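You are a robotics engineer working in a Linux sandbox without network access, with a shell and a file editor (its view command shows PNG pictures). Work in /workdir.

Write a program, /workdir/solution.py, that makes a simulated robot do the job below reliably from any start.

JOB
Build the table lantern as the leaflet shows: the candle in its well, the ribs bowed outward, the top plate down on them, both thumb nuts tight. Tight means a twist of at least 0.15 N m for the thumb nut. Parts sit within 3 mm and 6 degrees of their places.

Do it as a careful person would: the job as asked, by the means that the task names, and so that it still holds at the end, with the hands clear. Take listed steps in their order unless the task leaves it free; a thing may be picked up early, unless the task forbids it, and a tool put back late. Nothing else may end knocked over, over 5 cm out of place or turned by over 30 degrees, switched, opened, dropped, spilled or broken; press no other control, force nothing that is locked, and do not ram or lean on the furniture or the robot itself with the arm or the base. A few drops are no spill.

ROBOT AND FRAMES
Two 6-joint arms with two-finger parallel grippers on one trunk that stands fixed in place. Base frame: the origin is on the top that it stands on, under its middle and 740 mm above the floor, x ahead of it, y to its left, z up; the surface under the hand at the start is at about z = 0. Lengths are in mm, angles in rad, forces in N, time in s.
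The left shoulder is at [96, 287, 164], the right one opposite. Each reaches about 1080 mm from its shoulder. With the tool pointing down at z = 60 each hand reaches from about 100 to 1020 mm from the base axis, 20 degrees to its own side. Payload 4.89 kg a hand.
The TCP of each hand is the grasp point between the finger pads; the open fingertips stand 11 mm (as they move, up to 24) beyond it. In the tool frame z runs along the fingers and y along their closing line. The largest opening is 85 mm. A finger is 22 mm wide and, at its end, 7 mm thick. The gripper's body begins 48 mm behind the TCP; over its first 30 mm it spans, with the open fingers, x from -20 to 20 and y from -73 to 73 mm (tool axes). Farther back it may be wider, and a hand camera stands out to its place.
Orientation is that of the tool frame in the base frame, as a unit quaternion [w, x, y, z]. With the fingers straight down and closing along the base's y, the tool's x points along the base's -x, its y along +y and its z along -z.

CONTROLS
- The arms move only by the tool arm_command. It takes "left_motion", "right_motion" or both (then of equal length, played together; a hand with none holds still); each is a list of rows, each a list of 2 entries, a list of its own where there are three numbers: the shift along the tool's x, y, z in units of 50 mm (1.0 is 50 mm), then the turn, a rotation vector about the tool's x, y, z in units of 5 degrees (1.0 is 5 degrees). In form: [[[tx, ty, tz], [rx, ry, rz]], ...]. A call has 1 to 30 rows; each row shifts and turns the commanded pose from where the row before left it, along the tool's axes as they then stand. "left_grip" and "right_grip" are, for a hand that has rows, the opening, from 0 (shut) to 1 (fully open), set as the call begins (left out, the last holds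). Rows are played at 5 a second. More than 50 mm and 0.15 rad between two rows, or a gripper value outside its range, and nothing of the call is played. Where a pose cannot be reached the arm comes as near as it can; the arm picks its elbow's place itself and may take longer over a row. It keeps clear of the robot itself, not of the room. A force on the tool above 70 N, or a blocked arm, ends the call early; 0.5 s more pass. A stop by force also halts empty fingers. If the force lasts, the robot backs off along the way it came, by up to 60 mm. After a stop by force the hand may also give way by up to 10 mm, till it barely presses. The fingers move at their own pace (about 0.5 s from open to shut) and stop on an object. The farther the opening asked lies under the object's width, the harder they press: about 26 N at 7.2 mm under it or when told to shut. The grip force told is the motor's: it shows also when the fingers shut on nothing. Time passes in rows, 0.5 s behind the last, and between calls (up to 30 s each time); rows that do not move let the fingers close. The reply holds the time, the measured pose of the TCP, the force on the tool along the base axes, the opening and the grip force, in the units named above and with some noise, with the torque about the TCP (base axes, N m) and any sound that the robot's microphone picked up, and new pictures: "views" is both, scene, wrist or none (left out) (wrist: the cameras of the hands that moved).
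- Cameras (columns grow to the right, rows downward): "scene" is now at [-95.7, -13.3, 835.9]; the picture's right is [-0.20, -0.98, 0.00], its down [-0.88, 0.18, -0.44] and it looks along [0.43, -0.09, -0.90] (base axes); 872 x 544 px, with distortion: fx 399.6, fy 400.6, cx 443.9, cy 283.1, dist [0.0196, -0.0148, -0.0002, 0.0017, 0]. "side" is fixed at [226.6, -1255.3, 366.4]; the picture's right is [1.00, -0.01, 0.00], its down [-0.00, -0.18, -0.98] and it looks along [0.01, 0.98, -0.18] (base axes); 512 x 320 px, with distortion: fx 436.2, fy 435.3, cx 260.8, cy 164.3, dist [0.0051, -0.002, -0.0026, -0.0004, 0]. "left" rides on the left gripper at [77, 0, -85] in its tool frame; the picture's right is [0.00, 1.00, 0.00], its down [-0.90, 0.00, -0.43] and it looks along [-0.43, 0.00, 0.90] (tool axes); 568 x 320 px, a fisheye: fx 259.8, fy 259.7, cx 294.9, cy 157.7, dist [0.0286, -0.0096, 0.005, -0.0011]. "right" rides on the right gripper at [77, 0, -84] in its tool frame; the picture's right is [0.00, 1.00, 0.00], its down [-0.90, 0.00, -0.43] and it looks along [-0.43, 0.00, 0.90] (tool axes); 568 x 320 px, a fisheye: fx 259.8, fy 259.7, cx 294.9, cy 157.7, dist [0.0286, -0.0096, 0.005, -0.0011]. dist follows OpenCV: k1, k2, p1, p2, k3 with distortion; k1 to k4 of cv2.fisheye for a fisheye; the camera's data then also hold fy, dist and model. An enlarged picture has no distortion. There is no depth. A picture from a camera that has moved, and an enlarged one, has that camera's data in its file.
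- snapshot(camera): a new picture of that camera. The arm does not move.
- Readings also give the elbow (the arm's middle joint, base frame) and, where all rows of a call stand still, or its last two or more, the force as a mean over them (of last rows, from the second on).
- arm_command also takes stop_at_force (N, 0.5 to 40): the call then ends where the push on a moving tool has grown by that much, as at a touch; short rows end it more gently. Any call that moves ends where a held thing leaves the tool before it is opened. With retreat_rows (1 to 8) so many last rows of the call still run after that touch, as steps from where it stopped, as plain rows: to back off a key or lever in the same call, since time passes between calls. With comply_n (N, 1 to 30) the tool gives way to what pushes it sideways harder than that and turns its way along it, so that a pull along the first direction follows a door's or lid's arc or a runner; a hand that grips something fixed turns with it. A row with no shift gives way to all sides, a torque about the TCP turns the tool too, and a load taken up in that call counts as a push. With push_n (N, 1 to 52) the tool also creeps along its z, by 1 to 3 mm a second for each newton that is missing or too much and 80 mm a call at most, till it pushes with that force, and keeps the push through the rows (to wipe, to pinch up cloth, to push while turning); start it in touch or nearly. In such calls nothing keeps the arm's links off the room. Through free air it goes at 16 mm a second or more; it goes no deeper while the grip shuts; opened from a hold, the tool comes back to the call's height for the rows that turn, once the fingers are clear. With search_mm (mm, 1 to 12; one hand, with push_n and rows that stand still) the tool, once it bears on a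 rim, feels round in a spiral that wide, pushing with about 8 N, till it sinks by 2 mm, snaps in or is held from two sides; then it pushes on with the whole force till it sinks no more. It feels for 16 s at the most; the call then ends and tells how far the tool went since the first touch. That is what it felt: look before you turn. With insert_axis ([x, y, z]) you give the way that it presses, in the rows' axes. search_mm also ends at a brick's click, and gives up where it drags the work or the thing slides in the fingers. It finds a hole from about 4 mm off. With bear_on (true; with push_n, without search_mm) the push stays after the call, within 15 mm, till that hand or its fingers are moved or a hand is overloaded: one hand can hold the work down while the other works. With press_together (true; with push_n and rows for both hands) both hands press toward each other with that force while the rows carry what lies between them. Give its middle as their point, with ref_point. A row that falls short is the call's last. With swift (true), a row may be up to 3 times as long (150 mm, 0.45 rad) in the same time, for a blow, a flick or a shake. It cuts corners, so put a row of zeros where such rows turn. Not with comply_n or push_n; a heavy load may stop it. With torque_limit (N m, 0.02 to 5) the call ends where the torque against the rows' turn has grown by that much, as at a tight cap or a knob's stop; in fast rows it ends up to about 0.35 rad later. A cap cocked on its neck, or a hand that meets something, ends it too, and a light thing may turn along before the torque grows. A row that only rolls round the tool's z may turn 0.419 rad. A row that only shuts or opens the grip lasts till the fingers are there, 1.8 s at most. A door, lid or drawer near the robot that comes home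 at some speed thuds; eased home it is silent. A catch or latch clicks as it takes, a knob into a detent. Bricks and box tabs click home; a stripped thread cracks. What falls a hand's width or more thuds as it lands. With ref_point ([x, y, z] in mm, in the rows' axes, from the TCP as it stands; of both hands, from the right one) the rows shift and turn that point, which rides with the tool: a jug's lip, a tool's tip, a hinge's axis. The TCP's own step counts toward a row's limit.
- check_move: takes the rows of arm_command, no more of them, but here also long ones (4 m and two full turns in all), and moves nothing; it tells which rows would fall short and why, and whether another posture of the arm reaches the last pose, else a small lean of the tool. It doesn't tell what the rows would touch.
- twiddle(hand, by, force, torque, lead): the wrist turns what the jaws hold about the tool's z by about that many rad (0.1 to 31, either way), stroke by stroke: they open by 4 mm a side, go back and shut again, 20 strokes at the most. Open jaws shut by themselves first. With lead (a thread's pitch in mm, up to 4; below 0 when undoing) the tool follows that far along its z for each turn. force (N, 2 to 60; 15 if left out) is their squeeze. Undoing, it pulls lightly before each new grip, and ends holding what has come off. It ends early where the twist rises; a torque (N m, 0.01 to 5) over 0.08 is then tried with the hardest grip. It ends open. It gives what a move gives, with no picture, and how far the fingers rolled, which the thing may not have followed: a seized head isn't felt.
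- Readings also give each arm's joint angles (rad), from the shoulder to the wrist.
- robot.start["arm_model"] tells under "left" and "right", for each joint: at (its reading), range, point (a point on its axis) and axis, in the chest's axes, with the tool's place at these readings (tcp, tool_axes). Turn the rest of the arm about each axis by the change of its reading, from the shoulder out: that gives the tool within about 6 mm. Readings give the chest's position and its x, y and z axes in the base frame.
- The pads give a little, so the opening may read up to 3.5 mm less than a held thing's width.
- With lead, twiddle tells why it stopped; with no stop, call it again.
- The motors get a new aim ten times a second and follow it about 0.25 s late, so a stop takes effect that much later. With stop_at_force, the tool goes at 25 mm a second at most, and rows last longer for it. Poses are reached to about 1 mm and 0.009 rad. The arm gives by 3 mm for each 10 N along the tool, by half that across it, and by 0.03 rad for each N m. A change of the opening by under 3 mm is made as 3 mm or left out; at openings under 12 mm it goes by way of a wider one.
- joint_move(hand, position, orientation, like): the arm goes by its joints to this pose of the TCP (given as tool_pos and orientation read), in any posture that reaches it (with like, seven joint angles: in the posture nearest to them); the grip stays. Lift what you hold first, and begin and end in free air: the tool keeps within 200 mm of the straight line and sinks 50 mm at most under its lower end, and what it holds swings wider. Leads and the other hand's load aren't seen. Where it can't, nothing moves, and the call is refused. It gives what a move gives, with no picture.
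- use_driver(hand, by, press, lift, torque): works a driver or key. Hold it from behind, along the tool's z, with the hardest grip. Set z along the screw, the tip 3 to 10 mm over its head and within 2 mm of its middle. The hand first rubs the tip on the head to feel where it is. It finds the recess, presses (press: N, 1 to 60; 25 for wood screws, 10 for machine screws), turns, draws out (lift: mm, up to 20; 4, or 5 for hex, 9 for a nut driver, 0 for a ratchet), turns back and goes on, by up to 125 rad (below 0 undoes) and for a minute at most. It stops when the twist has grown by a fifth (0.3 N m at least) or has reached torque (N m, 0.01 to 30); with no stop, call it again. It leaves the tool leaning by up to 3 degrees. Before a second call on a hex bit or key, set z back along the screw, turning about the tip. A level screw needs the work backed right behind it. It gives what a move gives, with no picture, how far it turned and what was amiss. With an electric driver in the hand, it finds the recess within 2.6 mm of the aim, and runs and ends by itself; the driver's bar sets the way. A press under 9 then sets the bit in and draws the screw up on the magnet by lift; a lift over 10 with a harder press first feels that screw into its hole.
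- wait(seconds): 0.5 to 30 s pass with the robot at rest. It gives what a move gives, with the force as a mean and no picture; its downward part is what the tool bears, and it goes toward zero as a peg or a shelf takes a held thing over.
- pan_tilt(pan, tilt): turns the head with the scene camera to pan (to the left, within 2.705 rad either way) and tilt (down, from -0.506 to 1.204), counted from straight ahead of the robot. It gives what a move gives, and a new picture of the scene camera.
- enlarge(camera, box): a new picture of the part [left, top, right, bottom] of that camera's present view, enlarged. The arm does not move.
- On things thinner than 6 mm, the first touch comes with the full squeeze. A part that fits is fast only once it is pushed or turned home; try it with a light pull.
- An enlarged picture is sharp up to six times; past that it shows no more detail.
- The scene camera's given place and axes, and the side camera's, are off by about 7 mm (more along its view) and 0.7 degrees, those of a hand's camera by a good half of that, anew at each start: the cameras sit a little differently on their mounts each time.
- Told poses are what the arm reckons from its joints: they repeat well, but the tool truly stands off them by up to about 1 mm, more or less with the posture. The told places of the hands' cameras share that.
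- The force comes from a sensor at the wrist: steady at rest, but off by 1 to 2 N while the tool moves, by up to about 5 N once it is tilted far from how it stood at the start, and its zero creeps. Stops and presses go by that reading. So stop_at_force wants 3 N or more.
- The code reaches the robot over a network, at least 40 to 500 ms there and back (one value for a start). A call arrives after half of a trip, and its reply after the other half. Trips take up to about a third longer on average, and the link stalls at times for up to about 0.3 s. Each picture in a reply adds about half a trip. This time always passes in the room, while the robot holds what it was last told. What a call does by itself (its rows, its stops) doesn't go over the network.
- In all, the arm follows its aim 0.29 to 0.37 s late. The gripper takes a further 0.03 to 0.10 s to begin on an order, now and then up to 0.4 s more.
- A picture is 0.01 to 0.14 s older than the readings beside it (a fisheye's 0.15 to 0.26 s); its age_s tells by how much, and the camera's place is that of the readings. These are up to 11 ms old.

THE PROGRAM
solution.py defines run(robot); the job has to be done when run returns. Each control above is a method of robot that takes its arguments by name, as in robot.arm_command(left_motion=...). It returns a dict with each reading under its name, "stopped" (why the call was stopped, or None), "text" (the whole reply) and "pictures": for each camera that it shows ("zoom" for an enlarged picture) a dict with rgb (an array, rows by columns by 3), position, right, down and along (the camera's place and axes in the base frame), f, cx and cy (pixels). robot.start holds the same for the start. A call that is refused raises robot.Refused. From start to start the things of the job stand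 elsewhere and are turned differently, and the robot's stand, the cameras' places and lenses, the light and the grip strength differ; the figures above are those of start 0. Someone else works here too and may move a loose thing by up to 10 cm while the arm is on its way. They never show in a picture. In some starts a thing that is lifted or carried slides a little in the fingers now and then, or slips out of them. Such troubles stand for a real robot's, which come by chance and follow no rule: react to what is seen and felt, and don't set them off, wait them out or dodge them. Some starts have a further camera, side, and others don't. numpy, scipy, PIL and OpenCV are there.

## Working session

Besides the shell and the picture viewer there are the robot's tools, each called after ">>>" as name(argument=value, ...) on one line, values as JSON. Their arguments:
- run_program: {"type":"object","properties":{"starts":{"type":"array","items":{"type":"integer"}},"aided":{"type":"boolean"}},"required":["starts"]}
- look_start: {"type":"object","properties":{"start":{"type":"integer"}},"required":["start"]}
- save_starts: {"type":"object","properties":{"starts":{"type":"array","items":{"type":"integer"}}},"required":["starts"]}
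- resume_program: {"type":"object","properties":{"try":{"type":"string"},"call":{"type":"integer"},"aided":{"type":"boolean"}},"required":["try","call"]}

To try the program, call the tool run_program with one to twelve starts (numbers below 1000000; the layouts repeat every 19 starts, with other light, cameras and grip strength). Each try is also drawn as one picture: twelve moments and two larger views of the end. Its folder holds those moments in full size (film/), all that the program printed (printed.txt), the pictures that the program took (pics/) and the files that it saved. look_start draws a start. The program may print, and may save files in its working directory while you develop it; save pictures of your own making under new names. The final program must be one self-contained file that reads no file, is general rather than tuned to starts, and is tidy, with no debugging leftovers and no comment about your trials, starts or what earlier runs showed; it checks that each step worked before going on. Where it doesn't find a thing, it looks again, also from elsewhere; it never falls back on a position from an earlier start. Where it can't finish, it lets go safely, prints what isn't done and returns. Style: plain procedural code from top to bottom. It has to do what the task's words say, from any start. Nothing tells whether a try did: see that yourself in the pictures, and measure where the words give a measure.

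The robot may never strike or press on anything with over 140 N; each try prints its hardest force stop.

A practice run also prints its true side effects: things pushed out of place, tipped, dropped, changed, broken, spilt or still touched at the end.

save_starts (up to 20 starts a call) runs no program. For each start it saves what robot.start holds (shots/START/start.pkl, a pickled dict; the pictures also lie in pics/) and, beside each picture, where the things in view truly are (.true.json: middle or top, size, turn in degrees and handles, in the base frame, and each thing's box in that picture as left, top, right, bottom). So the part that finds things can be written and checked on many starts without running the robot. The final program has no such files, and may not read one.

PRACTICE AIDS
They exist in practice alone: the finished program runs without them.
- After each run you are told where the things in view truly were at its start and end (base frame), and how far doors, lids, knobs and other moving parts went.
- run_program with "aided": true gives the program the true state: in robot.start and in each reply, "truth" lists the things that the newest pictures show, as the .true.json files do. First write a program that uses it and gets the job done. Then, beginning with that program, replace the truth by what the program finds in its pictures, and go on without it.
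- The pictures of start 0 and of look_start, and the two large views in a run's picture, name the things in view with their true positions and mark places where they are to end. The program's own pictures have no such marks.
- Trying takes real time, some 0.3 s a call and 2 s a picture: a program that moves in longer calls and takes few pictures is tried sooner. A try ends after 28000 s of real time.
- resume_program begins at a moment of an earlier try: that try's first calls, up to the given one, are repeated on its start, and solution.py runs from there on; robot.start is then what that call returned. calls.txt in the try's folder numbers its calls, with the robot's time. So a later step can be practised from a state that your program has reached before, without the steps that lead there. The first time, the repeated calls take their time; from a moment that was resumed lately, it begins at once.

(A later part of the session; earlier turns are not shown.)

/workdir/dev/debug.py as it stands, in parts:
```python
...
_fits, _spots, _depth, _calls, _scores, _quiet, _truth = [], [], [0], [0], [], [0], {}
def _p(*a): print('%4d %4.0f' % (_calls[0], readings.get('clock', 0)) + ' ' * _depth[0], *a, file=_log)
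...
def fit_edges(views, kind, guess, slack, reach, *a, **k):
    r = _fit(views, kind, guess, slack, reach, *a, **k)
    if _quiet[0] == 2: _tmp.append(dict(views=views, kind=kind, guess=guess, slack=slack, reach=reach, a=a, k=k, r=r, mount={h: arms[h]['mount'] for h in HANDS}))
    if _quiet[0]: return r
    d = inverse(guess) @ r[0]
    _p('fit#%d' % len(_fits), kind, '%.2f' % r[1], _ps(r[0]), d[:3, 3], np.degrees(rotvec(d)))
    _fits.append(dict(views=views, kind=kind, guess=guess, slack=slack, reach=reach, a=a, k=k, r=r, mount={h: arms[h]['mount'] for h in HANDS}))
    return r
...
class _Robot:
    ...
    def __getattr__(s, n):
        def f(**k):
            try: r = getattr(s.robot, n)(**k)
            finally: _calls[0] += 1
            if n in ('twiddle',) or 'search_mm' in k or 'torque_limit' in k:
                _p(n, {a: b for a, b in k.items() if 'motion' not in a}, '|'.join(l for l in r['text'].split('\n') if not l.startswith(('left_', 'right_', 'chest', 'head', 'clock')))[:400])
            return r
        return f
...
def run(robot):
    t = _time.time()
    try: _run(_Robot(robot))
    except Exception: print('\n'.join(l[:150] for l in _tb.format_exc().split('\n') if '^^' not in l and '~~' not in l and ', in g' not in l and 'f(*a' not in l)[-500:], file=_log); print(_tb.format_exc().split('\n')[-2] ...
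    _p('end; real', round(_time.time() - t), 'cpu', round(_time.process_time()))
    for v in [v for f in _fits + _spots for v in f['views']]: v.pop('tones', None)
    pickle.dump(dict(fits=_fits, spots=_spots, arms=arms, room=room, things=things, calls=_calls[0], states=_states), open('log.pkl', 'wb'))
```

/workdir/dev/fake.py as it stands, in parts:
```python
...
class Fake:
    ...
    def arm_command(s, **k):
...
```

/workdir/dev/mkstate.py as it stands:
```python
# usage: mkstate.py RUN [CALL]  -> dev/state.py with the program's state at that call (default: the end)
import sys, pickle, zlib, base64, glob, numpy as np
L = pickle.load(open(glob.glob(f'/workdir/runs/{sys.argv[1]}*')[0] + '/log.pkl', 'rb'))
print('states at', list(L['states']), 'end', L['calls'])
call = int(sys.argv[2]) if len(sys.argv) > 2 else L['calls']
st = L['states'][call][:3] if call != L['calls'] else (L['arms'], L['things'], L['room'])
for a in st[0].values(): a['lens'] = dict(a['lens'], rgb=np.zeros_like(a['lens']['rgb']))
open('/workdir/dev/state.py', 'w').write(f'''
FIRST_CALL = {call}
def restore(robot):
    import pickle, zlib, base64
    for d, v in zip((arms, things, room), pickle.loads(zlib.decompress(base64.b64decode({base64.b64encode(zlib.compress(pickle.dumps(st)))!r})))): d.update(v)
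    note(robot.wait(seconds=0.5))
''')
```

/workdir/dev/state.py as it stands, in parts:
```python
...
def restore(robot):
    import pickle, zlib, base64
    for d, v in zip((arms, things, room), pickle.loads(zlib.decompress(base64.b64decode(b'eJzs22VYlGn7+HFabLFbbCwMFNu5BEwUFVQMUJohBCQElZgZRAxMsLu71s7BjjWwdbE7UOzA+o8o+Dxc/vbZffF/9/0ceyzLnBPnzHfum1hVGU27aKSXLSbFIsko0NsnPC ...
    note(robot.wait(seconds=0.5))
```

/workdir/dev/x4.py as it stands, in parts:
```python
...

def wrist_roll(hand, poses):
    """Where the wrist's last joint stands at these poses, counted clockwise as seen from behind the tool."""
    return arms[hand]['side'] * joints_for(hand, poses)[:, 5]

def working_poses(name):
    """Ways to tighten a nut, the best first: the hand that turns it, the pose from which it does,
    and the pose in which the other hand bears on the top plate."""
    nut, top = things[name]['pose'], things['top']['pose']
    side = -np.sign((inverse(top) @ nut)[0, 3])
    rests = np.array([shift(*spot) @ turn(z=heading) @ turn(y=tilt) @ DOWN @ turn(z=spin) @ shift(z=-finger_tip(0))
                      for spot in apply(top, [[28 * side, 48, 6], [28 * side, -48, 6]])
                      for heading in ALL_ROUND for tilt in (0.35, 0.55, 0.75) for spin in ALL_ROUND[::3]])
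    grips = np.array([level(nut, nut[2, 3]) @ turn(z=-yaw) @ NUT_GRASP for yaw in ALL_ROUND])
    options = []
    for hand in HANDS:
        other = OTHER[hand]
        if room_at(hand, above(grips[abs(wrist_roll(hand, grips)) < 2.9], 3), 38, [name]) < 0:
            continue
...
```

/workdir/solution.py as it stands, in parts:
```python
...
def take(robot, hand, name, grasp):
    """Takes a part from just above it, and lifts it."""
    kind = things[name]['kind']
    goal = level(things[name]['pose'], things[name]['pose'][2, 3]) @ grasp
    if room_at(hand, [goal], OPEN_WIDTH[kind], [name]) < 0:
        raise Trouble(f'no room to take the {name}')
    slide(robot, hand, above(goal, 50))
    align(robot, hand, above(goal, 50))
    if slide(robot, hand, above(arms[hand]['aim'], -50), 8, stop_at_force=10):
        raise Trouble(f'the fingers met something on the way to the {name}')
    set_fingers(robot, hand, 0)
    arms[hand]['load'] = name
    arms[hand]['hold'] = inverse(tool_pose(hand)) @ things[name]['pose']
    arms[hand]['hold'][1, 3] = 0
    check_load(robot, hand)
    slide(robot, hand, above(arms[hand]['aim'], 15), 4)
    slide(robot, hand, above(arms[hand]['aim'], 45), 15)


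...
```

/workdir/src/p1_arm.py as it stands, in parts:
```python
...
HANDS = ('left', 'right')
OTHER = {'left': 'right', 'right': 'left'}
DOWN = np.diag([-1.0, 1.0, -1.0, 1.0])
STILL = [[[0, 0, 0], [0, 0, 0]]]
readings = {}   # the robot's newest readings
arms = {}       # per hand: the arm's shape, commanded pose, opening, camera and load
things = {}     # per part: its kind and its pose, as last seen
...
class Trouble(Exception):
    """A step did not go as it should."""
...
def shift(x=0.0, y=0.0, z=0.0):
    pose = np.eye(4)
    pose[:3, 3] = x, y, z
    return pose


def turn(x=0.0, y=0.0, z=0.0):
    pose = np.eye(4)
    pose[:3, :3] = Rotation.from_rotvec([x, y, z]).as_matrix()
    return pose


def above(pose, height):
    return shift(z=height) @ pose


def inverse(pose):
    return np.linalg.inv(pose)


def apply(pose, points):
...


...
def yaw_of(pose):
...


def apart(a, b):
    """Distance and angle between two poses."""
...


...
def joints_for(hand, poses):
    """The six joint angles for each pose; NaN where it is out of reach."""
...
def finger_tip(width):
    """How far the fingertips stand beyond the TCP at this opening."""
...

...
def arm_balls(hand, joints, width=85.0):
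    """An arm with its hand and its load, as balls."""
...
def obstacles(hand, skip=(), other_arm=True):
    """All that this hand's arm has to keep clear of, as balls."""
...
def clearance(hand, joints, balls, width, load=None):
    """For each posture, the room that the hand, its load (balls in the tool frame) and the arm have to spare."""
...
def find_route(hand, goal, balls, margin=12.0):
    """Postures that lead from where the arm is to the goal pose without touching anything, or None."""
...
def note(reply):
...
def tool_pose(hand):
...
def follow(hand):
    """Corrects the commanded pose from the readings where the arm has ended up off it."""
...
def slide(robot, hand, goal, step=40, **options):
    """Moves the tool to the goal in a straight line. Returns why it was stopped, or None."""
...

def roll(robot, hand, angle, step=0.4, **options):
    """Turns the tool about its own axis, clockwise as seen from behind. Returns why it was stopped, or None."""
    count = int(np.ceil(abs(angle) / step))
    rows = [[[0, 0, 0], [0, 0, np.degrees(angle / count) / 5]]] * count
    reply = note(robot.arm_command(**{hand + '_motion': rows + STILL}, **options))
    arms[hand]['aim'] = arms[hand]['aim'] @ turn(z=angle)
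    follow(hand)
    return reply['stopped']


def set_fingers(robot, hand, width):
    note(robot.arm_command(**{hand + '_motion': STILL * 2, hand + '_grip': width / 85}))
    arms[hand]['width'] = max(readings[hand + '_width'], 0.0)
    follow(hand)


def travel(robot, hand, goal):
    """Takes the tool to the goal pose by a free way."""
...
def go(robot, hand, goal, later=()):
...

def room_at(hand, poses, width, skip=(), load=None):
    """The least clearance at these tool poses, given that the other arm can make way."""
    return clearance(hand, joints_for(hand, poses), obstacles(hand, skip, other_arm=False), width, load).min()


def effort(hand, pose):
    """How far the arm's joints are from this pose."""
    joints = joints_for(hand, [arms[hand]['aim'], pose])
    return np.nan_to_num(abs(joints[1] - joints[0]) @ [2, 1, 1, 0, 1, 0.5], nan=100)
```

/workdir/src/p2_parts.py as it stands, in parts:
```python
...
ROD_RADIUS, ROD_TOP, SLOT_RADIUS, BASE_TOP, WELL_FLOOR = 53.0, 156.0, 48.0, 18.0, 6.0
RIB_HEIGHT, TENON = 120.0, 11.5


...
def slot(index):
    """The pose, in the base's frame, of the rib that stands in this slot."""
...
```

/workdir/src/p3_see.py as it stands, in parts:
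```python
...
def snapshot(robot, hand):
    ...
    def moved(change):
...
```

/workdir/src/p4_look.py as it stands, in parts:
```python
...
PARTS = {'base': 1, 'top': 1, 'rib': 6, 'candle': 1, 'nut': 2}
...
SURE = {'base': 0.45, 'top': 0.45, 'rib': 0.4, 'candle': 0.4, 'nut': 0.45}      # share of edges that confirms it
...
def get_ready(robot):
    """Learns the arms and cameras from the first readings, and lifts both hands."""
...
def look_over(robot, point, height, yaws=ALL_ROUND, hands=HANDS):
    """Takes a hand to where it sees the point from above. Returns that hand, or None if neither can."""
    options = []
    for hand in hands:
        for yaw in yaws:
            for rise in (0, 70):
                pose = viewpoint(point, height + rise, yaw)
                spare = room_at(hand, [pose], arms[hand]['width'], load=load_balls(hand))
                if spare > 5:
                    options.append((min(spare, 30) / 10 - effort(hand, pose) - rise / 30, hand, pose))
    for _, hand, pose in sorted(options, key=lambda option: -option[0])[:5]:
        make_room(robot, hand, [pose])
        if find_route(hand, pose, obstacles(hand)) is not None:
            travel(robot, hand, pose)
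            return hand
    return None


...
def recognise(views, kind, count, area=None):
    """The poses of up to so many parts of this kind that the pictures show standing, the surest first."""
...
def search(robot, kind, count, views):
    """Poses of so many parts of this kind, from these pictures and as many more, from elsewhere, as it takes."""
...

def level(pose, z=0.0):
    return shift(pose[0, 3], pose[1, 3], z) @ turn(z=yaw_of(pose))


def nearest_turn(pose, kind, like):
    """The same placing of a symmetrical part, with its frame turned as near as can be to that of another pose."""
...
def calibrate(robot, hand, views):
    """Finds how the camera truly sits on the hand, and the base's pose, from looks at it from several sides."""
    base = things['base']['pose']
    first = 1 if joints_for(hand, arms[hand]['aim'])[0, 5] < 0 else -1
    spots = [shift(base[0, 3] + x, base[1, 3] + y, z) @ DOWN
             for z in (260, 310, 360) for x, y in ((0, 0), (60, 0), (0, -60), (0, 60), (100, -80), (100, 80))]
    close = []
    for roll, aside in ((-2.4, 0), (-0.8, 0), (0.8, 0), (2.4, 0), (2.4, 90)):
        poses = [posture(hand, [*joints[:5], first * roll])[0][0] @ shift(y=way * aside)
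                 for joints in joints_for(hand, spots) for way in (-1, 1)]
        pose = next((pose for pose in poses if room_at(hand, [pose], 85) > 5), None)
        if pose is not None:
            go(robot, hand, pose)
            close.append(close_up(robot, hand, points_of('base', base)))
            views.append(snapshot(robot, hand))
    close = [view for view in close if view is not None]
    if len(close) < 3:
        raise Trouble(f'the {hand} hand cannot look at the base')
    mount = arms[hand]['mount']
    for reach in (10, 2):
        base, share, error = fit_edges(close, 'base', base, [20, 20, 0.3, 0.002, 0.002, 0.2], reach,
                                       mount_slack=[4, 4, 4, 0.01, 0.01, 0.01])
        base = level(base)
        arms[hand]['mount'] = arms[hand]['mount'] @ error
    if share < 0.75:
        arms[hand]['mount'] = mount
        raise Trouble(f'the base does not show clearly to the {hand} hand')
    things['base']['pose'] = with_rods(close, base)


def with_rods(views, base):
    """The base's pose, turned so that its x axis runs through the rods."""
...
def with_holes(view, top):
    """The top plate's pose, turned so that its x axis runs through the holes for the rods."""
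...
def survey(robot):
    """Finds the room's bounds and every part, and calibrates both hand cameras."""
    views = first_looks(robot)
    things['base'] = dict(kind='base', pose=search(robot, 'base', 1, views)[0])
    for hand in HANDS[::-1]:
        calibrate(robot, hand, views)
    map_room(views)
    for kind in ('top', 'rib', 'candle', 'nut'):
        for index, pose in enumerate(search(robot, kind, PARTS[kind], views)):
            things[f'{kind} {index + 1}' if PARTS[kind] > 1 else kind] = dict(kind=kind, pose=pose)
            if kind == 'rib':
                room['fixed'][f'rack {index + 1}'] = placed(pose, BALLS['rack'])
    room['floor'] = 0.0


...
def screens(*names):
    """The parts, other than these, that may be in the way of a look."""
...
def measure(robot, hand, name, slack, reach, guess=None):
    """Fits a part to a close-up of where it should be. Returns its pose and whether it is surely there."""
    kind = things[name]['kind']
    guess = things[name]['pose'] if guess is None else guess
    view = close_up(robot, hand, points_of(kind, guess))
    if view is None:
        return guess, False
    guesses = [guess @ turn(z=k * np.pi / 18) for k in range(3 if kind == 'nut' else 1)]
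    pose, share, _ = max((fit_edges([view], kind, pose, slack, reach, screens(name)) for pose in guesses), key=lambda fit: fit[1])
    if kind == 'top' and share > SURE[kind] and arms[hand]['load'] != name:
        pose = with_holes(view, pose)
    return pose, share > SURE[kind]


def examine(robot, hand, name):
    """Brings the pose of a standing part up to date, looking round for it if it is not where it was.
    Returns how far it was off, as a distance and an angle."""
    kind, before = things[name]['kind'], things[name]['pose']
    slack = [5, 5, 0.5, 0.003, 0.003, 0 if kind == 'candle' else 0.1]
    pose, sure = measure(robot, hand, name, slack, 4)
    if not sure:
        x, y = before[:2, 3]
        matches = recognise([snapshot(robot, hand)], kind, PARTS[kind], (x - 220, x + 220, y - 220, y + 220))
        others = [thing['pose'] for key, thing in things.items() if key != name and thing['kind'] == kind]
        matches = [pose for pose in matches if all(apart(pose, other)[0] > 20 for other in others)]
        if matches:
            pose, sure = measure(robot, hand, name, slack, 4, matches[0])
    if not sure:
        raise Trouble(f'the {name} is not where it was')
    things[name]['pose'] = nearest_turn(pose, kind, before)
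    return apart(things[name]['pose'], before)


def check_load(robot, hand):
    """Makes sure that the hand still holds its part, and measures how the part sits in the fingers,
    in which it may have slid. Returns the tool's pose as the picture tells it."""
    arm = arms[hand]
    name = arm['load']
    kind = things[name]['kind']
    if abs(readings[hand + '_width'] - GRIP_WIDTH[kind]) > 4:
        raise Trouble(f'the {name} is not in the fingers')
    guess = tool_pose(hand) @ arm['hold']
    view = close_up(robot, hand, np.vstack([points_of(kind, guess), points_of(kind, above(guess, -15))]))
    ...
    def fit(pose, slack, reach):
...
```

```bash
cd /workdir; python3 - <<'EOF'
p='src/p2_parts.py'; s=open(p).read()
s=s.replace("""RIB_HEIGHT, TENON = 120.0, 11.5
""","""RIB_HEIGHT, TENON, PLATE_TOP, PITCH = 120.0, 11.5, 144.0, 0.8
""")
open(p,'w').write(s)

p='src/p4_look.py'; s=open(p).read()
s=s.replace("""    pose, share, _ = max((fit_edges([view], kind, pose, slack, reach, screens(name)) for pose in guesses), key=lambda fit: fit[1])
    if kind == 'top' and share > SURE[kind] and arms[hand]['load'] != name:
        pose = with_holes(view, pose)
    return pose, share > SURE[kind]
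""","""    pose, share, _ = max((fit_edges([view], kind, pose, slack, reach, screens(name)) for pose in guesses), key=lambda fit: fit[1])
    if kind == 'top' and share > SURE[kind] and 'seat' not in things[name]:
        pose = with_holes(view, pose)
    return pose, share > SURE[kind]
""")
a=s.index("def examine("); b=s.index("def check_load(")
s=s[:a]+'''def examine(robot, hand, name):
    """Brings the pose of a standing part up to date, and makes sure that it is still where it was."""
    thing = things[name]
    kind, before = thing['kind'], thing['pose']
    pose, sure = measure(robot, hand, name, [5, 5, 0.5, 0.003, 0.003, 0 if kind == 'candle' else 0.1], 4)
    thing['lost'] = not sure
    if sure:
        thing['pose'] = nearest_turn(pose, kind, before)
    distance, angle = apart(thing['pose'], before)
    if 'seat' in thing:
        carry_along(name)
    if not sure or distance > 8 or angle > 0.3:
        raise Trouble(f'the {name} is not where it was')


def carry_along(name):
    """Puts all parts of the lantern where they are by the pose of this one."""
    base = things[name]['pose'] @ inverse(things[name]['seat'])
    for thing in things.values():
        if 'seat' in thing:
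            thing['pose'] = base @ thing['seat']


def examine_lantern(robot, hand):
    examine(robot, hand, 'top' if 'seat' in things['top'] else 'base')


'''+s[b:]
s=s.replace("things['base'] = dict(kind='base', pose=search(robot, 'base', 1, views)[0])","things['base'] = dict(kind='base', pose=search(robot, 'base', 1, views)[0], seat=np.eye(4))")
open(p,'w').write(s)
EOF
cat > src/p5_do.py <<'EOF'
# ---------------------------------------------------------------- taking and putting

GRIP_WIDTH = {'rib': 6, 'top': 6, 'candle': 38, 'nut': 25}
OPEN_WIDTH = {'rib': 17, 'top': 30, 'candle': 54, 'nut': 39}
ENTRY = {'rib': TENON, 'top': ROD_TOP - BASE_TOP - RIB_HEIGHT, 'candle': BASE_TOP - WELL_FLOOR,
         'nut': ROD_TOP - PLATE_TOP}                             # how far it goes in, or down the rods
LOOK_FROM = {'rib': 75, 'top': 130, 'candle': 110, 'nut': 150}   # how far above its grasp the hand looks at it
NUT_GRASP = shift(z=27) @ turn(z=np.pi / 12) @ DOWN


def grasps(kind):
    """Ways to take a standing part: the tool's pose in the part's frame."""
    if kind == 'rib':
        return [shift(out, 0, RIB_HEIGHT - depth) @ DOWN for out, depth in ((20, 15), (20, 10), (14, 2), (8, -7))]
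    if kind == 'top':
        return [shift(z=36) @ turn(z=yaw) @ DOWN for yaw in (-np.pi / 2, np.pi / 2)]
    return [turn(z=yaw) @ (shift(z=40) @ DOWN if kind == 'candle' else above(NUT_GRASP, -1)) for yaw in ALL_ROUND]


def wrist_roll(hand, poses):
    """Where the wrist's last joint stands at these poses, counted clockwise as seen from behind the tool."""
    return arms[hand]['side'] * joints_for(hand, poses)[:, 5]


def room_to_put(hand, kind, grasp, seats):
    """The hand's clearance at each seat (in the base's frame). A nut also needs room for the wrist to turn it."""
    goals = things['base']['pose'] @ np.array(seats) @ grasp
    spare = rooms_at(hand, goals, (0, 30, 80), OPEN_WIDTH[kind], [arms[hand]['load']])
    return np.where(wrist_roll(hand, goals) < -2.2, spare, -1) if kind == 'nut' else spare


def choose(names, seats):
    """The best part among these, with the hand and the grasp to take it to one of the seats."""
    kind = things[names[0]]['kind']
    options = []
    for hand in HANDS:
        for grasp in grasps(kind):
            put_room = room_to_put(hand, kind, grasp, seats).max()
            for name in names if put_room > 1 else ():
                goal = things[name]['pose'] @ grasp
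                take_room = rooms_at(hand, [goal], (0, 30, LOOK_FROM[kind]), OPEN_WIDTH[kind], [name])[0]
                if take_room > 1:
                    merit = min(take_room, 15) / 3 + min(put_room, 6) - grasp[2, 3] / 2 - effort(hand, above(goal, 100)) / 2
                    options.append((merit, name, hand, grasp))
    if not options:
        raise Trouble(f'neither hand can bring the {names[0]} to its place')
    return max(options, key=lambda option: option[0])[1:]


def align(robot, hand, goal, tool=None, point=(0, 0, 0), tolerance=0.55):
    """Nudges the hand until a point of the tool's frame stands over where it is to be at the goal pose."""
    for _ in range(5):
        pose = tool_pose(hand)
        if tool is not None:
            pose[:3, :3] = tool[:3, :3]
        error = apply(goal, point) - apply(pose, point)
        if abs(error[:2]).max() < tolerance and abs(error[2]) < 1.5:
            break
        slide(robot, hand, shift(*error * 0.8) @ arms[hand]['aim'], 10)


def take(robot, hand, name, grasp):
    """Goes to a standing part, looks at it, takes it and lifts it."""
    arm, kind = arms[hand], things[name]['kind']
    goal = things[name]['pose'] @ grasp
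    set_fingers(robot, hand, OPEN_WIDTH[kind])
    go(robot, hand, above(goal, LOOK_FROM[kind]), [goal])
    examine(robot, hand, name)
    goal = level(things[name]['pose']) @ grasp
    if room_at(hand, [goal], OPEN_WIDTH[kind], [name]) < 0:
        raise Trouble(f'no room to take the {name}')
    slide(robot, hand, above(goal, 50))
    align(robot, hand, above(goal, 50))
    if slide(robot, hand, above(arm['aim'], -50), 8, stop_at_force=10):
        raise Trouble(f'the fingers met something on the way to the {name}')
    set_fingers(robot, hand, 0)
    arm['load'] = name
    arm['hold'] = inverse(tool_pose(hand)) @ things[name]['pose']
    arm['hold'][1, 3] = 0
    check_load(robot, hand)
    slide(robot, hand, above(arm['aim'], 15), 4)
    slide(robot, hand, above(arm['aim'], 45), 15)


def line_up(robot, hand, seat):
    """Brings the part to just above where it enters its seat (in the base's frame)."""
    arm = arms[hand]
    kind = things[arm['load']]['kind']

    def goal(height):
        return above(things['base']['pose'] @ seat, ENTRY[kind] + height) @ inverse(arm['hold'])

    for height in (8, 2):
        check_load(robot, hand)
        examine_lantern(robot, hand)
        slide(robot, hand, goal(height), 10)
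    tool = check_load(robot, hand)
    align(robot, hand, goal(2), tool, arm['hold'][:3, 3])


def put(robot, hand, seat):
    """Lowers the part into its seat until it is felt and seen to be in."""
    arm = arms[hand]
    name = arm['load']
    kind = things[name]['kind']
    goal = above(things['base']['pose'] @ seat, ENTRY[kind]) @ inverse(arm['hold'])
    go(robot, hand, above(goal, 45) @ shift(y=9), [goal])
    for offset in ((0, 0), (0, 0), (1.8, 0), (-1.8, 0), (0, 1.5), (0, -1.5), (3.5, 0), (-3.5, 0)):
        line_up(robot, hand, seat @ shift(*offset))
        touched = slide(robot, hand, above(arm['aim'], -ENTRY[kind] - 10), 1.5, stop_at_force=4 if kind == 'nut' else 6)
        if kind == 'nut':
            roll(robot, hand, 2.6, 0.25, push_n=4, torque_limit=0.1)
        check_load(robot, hand)
        height = things[name]['pose'][2, 3] - seat[2, 3]
        if touched and height < (7 if kind == 'nut' else 2.5):
            return
        slide(robot, hand, above(arm['aim'], ENTRY[kind] + 20 - height), 5)
        if kind == 'nut':
            roll(robot, hand, wrist_roll(hand, goal)[0])
    raise Trouble(f'the {name} does not go home')


def let_go(robot, hand):
    """Opens the fingers round the part, and lifts them off it."""
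    arm = arms[hand]
    kind = things[arm['load']]['kind']
    set_fingers(robot, hand, OPEN_WIDTH[kind])
    arm['load'] = None
    slide(robot, hand, above(arm['aim'], 40), 10)
    slide(robot, hand, above(arm['aim'], LOOK_FROM[kind] - 40))


def check_seat(robot, hand, name, seat):
    """Makes sure that a part that was let go sits in its seat."""
    thing = things[name]
    examine_lantern(robot, hand)
    place = things['base']['pose'] @ seat
    pose, sure = measure(robot, hand, name, [2, 2, 3, 0.03, 0.03, 0.03], 2, place)
    distance, angle = apart(nearest_turn(pose, thing['kind'], place), place)
    if not sure or distance > 2.5 or angle > 0.08:
        thing['lost'] = True
        raise Trouble(f'the {name} does not sit right')
    thing.update(seat=seat, pose=place)


# ---------------------------------------------------------------- the nuts

def grip_nut(robot, hand, name, like):
    """Shuts the fingers on two flats of a nut that is on its rod, with the hand turned about like this."""
    pose, sure = measure(robot, hand, name, [2, 2, 3, 0.01, 0.01, 0.2], 2)
    if not sure:
        raise Trouble(f'cannot see the {name} on its rod')
    things[name]['pose'] = pose
    goal = nearest_turn(level(pose), 'nut', like @ inverse(NUT_GRASP)) @ NUT_GRASP
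    slide(robot, hand, goal, 10)
    align(robot, hand, goal)
    set_fingers(robot, hand, 0)


def run_down(robot, hand):
    """Screws the nut in the hand down its rod, stroke by stroke, until it meets the top plate."""
    arm = arms[hand]
    name = arm['load']
    for stroke in range(14):
        stopped = roll(robot, hand, 2.85, 0.3, push_n=6, torque_limit=0.1)
        things[name]['pose'] = tool_pose(hand) @ arm['hold']
        if stopped and things[name]['pose'][2, 3] < PLATE_TOP + 1.5:
            return
        arm['load'] = None
        set_fingers(robot, hand, OPEN_WIDTH['nut'])
        slide(robot, hand, above(arm['aim'], 2))
        roll(robot, hand, -2.6)
        grip_nut(robot, hand, name, arm['aim'])
        arm.update(load=name, hold=inverse(tool_pose(hand)) @ things[name]['pose'])
    raise Trouble(f'the {name} does not run down')


def working_poses(name):
    """Ways to tighten a nut, the best first: the hand that turns it, the pose from which it does,
    and the pose in which the other hand bears on the top plate."""
    nut, top = things[name]['pose'], things['top']['pose']
    side = -np.sign((inverse(top) @ nut)[0, 3])
    rests = np.array([shift(*spot) @ turn(z=heading) @ turn(y=tilt) @ DOWN @ turn(z=spin) @ shift(z=-finger_tip(0))
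                      for spot in apply(top, [[28 * side, 48, 6], [28 * side, -48, 6]])
                      for heading in ALL_ROUND for tilt in (0.35, 0.55, 0.75) for spin in ALL_ROUND[::3]])
    grips = np.array([level(nut) @ turn(z=-yaw) @ NUT_GRASP for yaw in ALL_ROUND])
    options = []
    for hand in HANDS:
        other = OTHER[hand]
        alone = rooms_at(other, rests, (25, 200), 0)
        free, alone = rests[alone > 5], alone[alone > 5]
        joints, rolls = joints_for(other, above(free, 25)), wrist_roll(hand, grips)
        spare = np.array([clearance(other, joints, arm_balls(hand, posture, 39), 0) for posture in joints_for(hand, grips)])
        spare = np.min([np.roll(spare, -step, 0) for step in range(-1, 5)], axis=0)
        spare[(rolls < -2.7) | (rolls > 1.1) | (rooms_at(hand, grips, (3, 60), 39, [name]) < 0)] = -1
        for rest, gap, gaps in zip(free, alone, spare.T):
            if gaps.max() > 5:
                merit = min(gaps.max(), 35) + min(gap, 20) - 15 * rest[2, 2] - effort(other, rest)
                options.append((merit, hand, grips[gaps.argmax()], rest))
    return [option[1:] for option in sorted(options, key=lambda option: -option[0])]


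def tighten(robot, name):
    """One hand bears on the top plate, so that the lantern cannot turn, while the other twists the nut tight."""
    for hand, grip, rest in working_poses(name)[:8]:
        other = OTHER[hand]
        set_fingers(robot, hand, OPEN_WIDTH['nut'])
        set_fingers(robot, other, 0)
        go(robot, hand, above(grip, 60), [grip])
        if find_route(other, above(rest, 25), obstacles(other)) is not None:
            break
    else:
        raise Trouble(f'the hands cannot both get at the {name}')
    examine_lantern(robot, hand)
    travel(robot, other, above(rest, 25))
    if not slide(robot, other, above(rest, -8), 2, stop_at_force=5):
        raise Trouble('the fingers do not find the top plate')
    slide(robot, other, above(arms[other]['aim'], -4), 1)
    tight = False
    for twist in (0.24, 0.24, 0.2, 0.2, 0.17):
        grip_nut(robot, hand, name, grip)
        reply = note(robot.twiddle(hand=hand, by=1.5, lead=PITCH, torque=twist, force=60))
        arms[hand].update(aim=tool_pose(hand), width=readings[hand + '_width'])
        tight = 'rose to the torque asked for' in reply['text'].lower() + (reply['stopped'] or '')
        slide(robot, hand, above(arms[hand]['aim'], 60), 15)
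        if tight:
            break
    slide(robot, other, above(arms[other]['aim'], 30), 10)
    if not tight:
        raise Trouble(f'the {name} does not get tight')


# ---------------------------------------------------------------- putting things right

def find_again(robot, name):
    """Looks round for a part that is not where it was."""
    thing = things.pop(name)
    kind, (x, y, _) = thing['kind'], thing['pose'][:3, 3]
    views = []
    for yaws in (ALL_ROUND, ALL_ROUND[:6], ALL_ROUND[6:]):
        hand = look_over(robot, (x, y, 0), 300, yaws)
        if hand:
            views.append(snapshot(robot, hand))
    things[name] = thing
    others = [other['pose'] for key, other in things.items() if key != name and other['kind'] == kind]
    for pose in recognise(views, kind, PARTS[kind], (x - 220, x + 220, y - 220, y + 220)):
        if all(apart(pose, other)[0] > 20 for other in others):
            thing.update(pose=with_rods(views, pose) if kind == 'base' else pose, lost=False)
            if 'seat' in thing:
                thing['pose'] = nearest_turn(thing['pose'], kind, things['base']['pose'])
                carry_along(name)
            return
    raise Trouble(f'cannot find the {name} again')


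def recover(robot):
    """After a mishap: frees the hands, and finds whatever has been dropped or moved."""
    for hand in HANDS:
        arm = arms[hand]
        name = arm['load']
        if name and abs(readings[hand + '_width'] - GRIP_WIDTH[things[name]['kind']]) > 4:
            things[name].update(pose=tool_pose(hand) @ arm['hold'], lost=True)
            arm['load'] = None
        slide(robot, hand, above(arm['aim'], np.clip(280 - arm['aim'][2, 3], 0, 150)), 25)
    for name in [name for name in things if things[name].get('lost')]:
        find_again(robot, name)


def install(robot, names, seats):
    """Puts one of these parts into one of these seats. Returns which seat."""
    for attempt in range(8):
        try:
            hand = next((hand for hand in HANDS if arms[hand]['load']), None)
            if hand is None:
                name, hand, grasp = choose(names, seats)
                take(robot, hand, name, grasp)
            name = arms[hand]['load']
            kind, grasp = things[name]['kind'], inverse(arms[hand]['hold'])
            merits = np.minimum(room_to_put(hand, kind, grasp, seats), 6)
            merits -= [effort(hand, things['base']['pose'] @ seat @ grasp) / 10 for seat in seats]
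            seat = seats[merits.argmax()]
            put(robot, hand, seat)
            if kind == 'nut':
                run_down(robot, hand)
            let_go(robot, hand)
            check_seat(robot, hand, name, seat)
            return seat
        except Trouble as trouble:
            print(trouble)
            recover(robot)
    raise Trouble(f'gave up on the {things[names[0]]["kind"]}')


def loose(kind):
    return [name for name, thing in things.items() if thing['kind'] == kind and 'seat' not in thing]


def vacant(seats):
    return [seat for seat in seats if all(apart(seat, thing['seat'])[0] > 1 for thing in things.values() if 'seat' in thing)]


def run(robot):
    get_ready(robot)
    survey(robot)
    install(robot, ['candle'], [shift(z=WELL_FLOOR) @ turn(z=yaw) for yaw in np.radians(np.arange(0, 360, 15))])
    for side in ((0, 1, 2), (3, 4, 5)):
        for _ in side:
            install(robot, loose('rib'), vacant([slot(index) for index in side]))
    install(robot, ['top'], [shift(z=BASE_TOP + RIB_HEIGHT) @ turn(z=yaw) for yaw in (0, np.pi)])
    for _ in range(2):
        install(robot, loose('nut'), vacant([shift(x, 0, PLATE_TOP) @ turn(z=yaw) for x in (-ROD_RADIUS, ROD_RADIUS) for yaw in ALL_ROUND]))
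    for name in ('nut 1', 'nut 2'):
        tighten(robot, name)
EOF
python3 - <<'EOF'
p='/workdir/src/p1_arm.py'; s=open(p).read()
a=s.index("def roll("); b=s.index("def set_fingers(")
s=s[:a]+'''def wrist_roll(hand, poses):
    """Where the wrist's last joint stands at these poses, counted clockwise as seen from behind the tool."""
    return arms[hand]['side'] * joints_for(hand, poses)[:, 5]


def roll(robot, hand, to, step=0.4, **options):
    """Turns the tool about its own axis till the wrist's last joint stands there. Returns why it was stopped, or None."""
    angle = to - wrist_roll(hand, arms[hand]['aim'])[0]
    count = int(abs(angle) / step) + 1
    rows = [[[0, 0, 0], [0, 0, np.degrees(angle / count) / 5]]] * count
    reply = note(robot.arm_command(**{hand + '_motion': rows + STILL}, **options))
    arms[hand]['aim'] = arms[hand]['aim'] @ turn(z=angle)
    follow(hand)
    return reply['stopped']


'''+s[b:]
a=s.index("def room_at("); b=s.index("def effort(")
s=s[:a]+'''def rooms_at(hand, poses, rises, width, skip=(), load=None):
    """For each tool pose, the least clearance at these heights above it, given that the other arm can make way."""
    balls = obstacles(hand, skip, other_arm=False)
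    return np.min([clearance(hand, joints_for(hand, above(np.array(poses), rise)), balls, width, load) for rise in rises], axis=0)


def room_at(hand, pose, width, skip=(), load=None):
    return rooms_at(hand, [pose], [0], width, skip, load)[0]


'''+s[b:]
open(p,'w').write(s)
p='/workdir/src/p4_look.py'; s=open(p).read()
s=s.replace("room_at(hand, [pose],","room_at(hand, pose,")
s=s.replace('''def level(pose, z=0.0):
    return shift(pose[0, 3], pose[1, 3], z) @ turn(z=yaw_of(pose))''','''def level(pose):
    return shift(*pose[:3, 3]) @ turn(z=yaw_of(pose))''')
s=s.replace("base = level(base)","base = above(level(base), -base[2, 3])")
open(p,'w').write(s)
p='/workdir/src/p5_do.py'; s=open(p).read()
a=s.index("def wrist_roll("); b=s.index("def room_to_put(")
s=s[:a]+s[b:]
s=s.replace("room_at(hand, [goal], OPEN","room_at(hand, goal, OPEN")
s=s.replace("roll(robot, hand, 2.6, 0.25, push_n=4","roll(robot, hand, 0.5, 0.25, push_n=4")
open(p,'w').write(s)
EOF
sed -i "s/TRACE = '[^']*'/TRACE = 'calibrate choose take put look_over search run_down tighten recover find_again hand_over put_down restore let_go check_seat'/" dev/build.sh
python3 - <<'EOF'
p='/workdir/dev/debug.py'; s=open(p).read()
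s=s.replace("_p(n, {a: b for a, b in k.items() if 'motion' not in a}, '|'.join(l for l in r['text'].split('\\n') if not l.startswith(('left_', 'right_', 'chest', 'head', 'clock')))[:400])",
"h = k.get('hand') or ('left' if 'left_motion' in k else 'right'); _p(n, {a: b for a, b in k.items() if 'motion' not in a}, r[h + '_tool_pos'], 'roll', r[h + '_joint angles'][-1], 'F', r['left_ft_force'], r['right_ft_force'], 'T', r[h + '_wrist_torque'][2], r[h + '_gripper_force'], '|'.join(l for l in r['text'].split('\\n') if not l.startswith(('left', 'right', 'chest', 'head', 'clock')))[:130])\n            if 'truth' in r: _truth[_calls[0]] = r['truth']")
s=s.replace("states=_states)","states=_states, truth=_truth)")
open(p,'w').write(s)
EOF
cat > dev/x6.py <<'EOF'
def run(robot):
    restore(robot)
    base = things['base']['pose']
    for name, thing in things.items():
        if thing['kind'] != 'nut':
            thing['seat'] = inverse(base) @ thing['pose']
    things['top']['seat'] = nearest_turn(shift(z=138), 'top', things['top']['seat'])
    for _ in range(2):
        install(robot, loose('nut'), vacant([shift(x, 0, PLATE_TOP) @ turn(z=yaw) for x in (-ROD_RADIUS, ROD_RADIUS) for yaw in ALL_ROUND]))
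    for name in ('nut 1', 'nut 2', 'nut 1'):
        tighten(robot, name)
EOF
python3 dev/mkstate.py 018; dev/build.sh dev/state.py dev/x6.py
```

```text
states at [39, 66, 91, 116, 140, 166, 192, 216] end 256
```

>>> resume_program(try="018_start0", call=256, aided=true)

```text
start 0: the program ran to its end; ended at 799 s after 163 calls; force stops 0; side effects: none; picture: runs/031_start0/film.png
truly, at the start (base frame, mm): lantern base middle [242.0, 20.0, 78.0], turned -153.0 degrees; electric candle middle [393.0, 296.0, 35.0], turned 33.0 degrees; lantern rib middle [270.0, 226.0, 75.0], turned 90.0 degrees; lantern rib middle [315.0, 226.0, 75.0], turned 90.0 degrees; lantern rib middle [360.0, 226.0, 75.0], turned 90.0 degrees; lantern rib middle [270.0, -127.0, 75.0], turned -90.0 degrees; lantern rib middle [315.0, -127.0, 75.0], turned -90.0 degrees; lantern rib middle [360.0, -127.0, 75.0], turned -90.0 degrees; top plate middle [242.0, -310.0, 24.0], turned 177.0 degrees; thumb nut middle [170.0, 161.0, 8.0], turned -126.0 degrees; thumb nut middle [184.0, 228.0, 8.0], turned -90.0 degrees; leaflet middle [543.0, -7.0, 133.0], turned -87.0 degrees
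truly, at the end (base frame, mm): lantern base middle [243.0, 19.0, 78.0], turned -153.0 degrees; electric candle middle [244.0, 19.0, 41.0], turned 75.0 degrees; lantern rib middle [188.0, 22.0, 75.0], turned 177.0 degrees; lantern rib middle [273.0, 65.0, 75.0], turned 57.0 degrees; lantern rib middle [218.0, 68.0, 75.0], turned 117.0 degrees; lantern rib middle [268.0, -29.0, 75.0], turned -63.0 degrees; lantern rib middle [213.0, -26.0, 75.0], turned -124.0 degrees; lantern rib middle [297.0, 16.0, 75.0], turned -3.0 degrees; top plate middle [243.0, 19.0, 162.0], turned 27.0 degrees; thumb nut middle [195.0, -5.0, 151.0], turned -23.0 degrees; thumb nut middle [291.0, 44.0, 151.0], turned 85.0 degrees; leaflet middle [543.0, -7.0, 133.0], turned -87.0 degrees
no room to take the nut 2
the nut 2 does not sit right
<run_path>.Trouble: cannot find the nut 2 again
```

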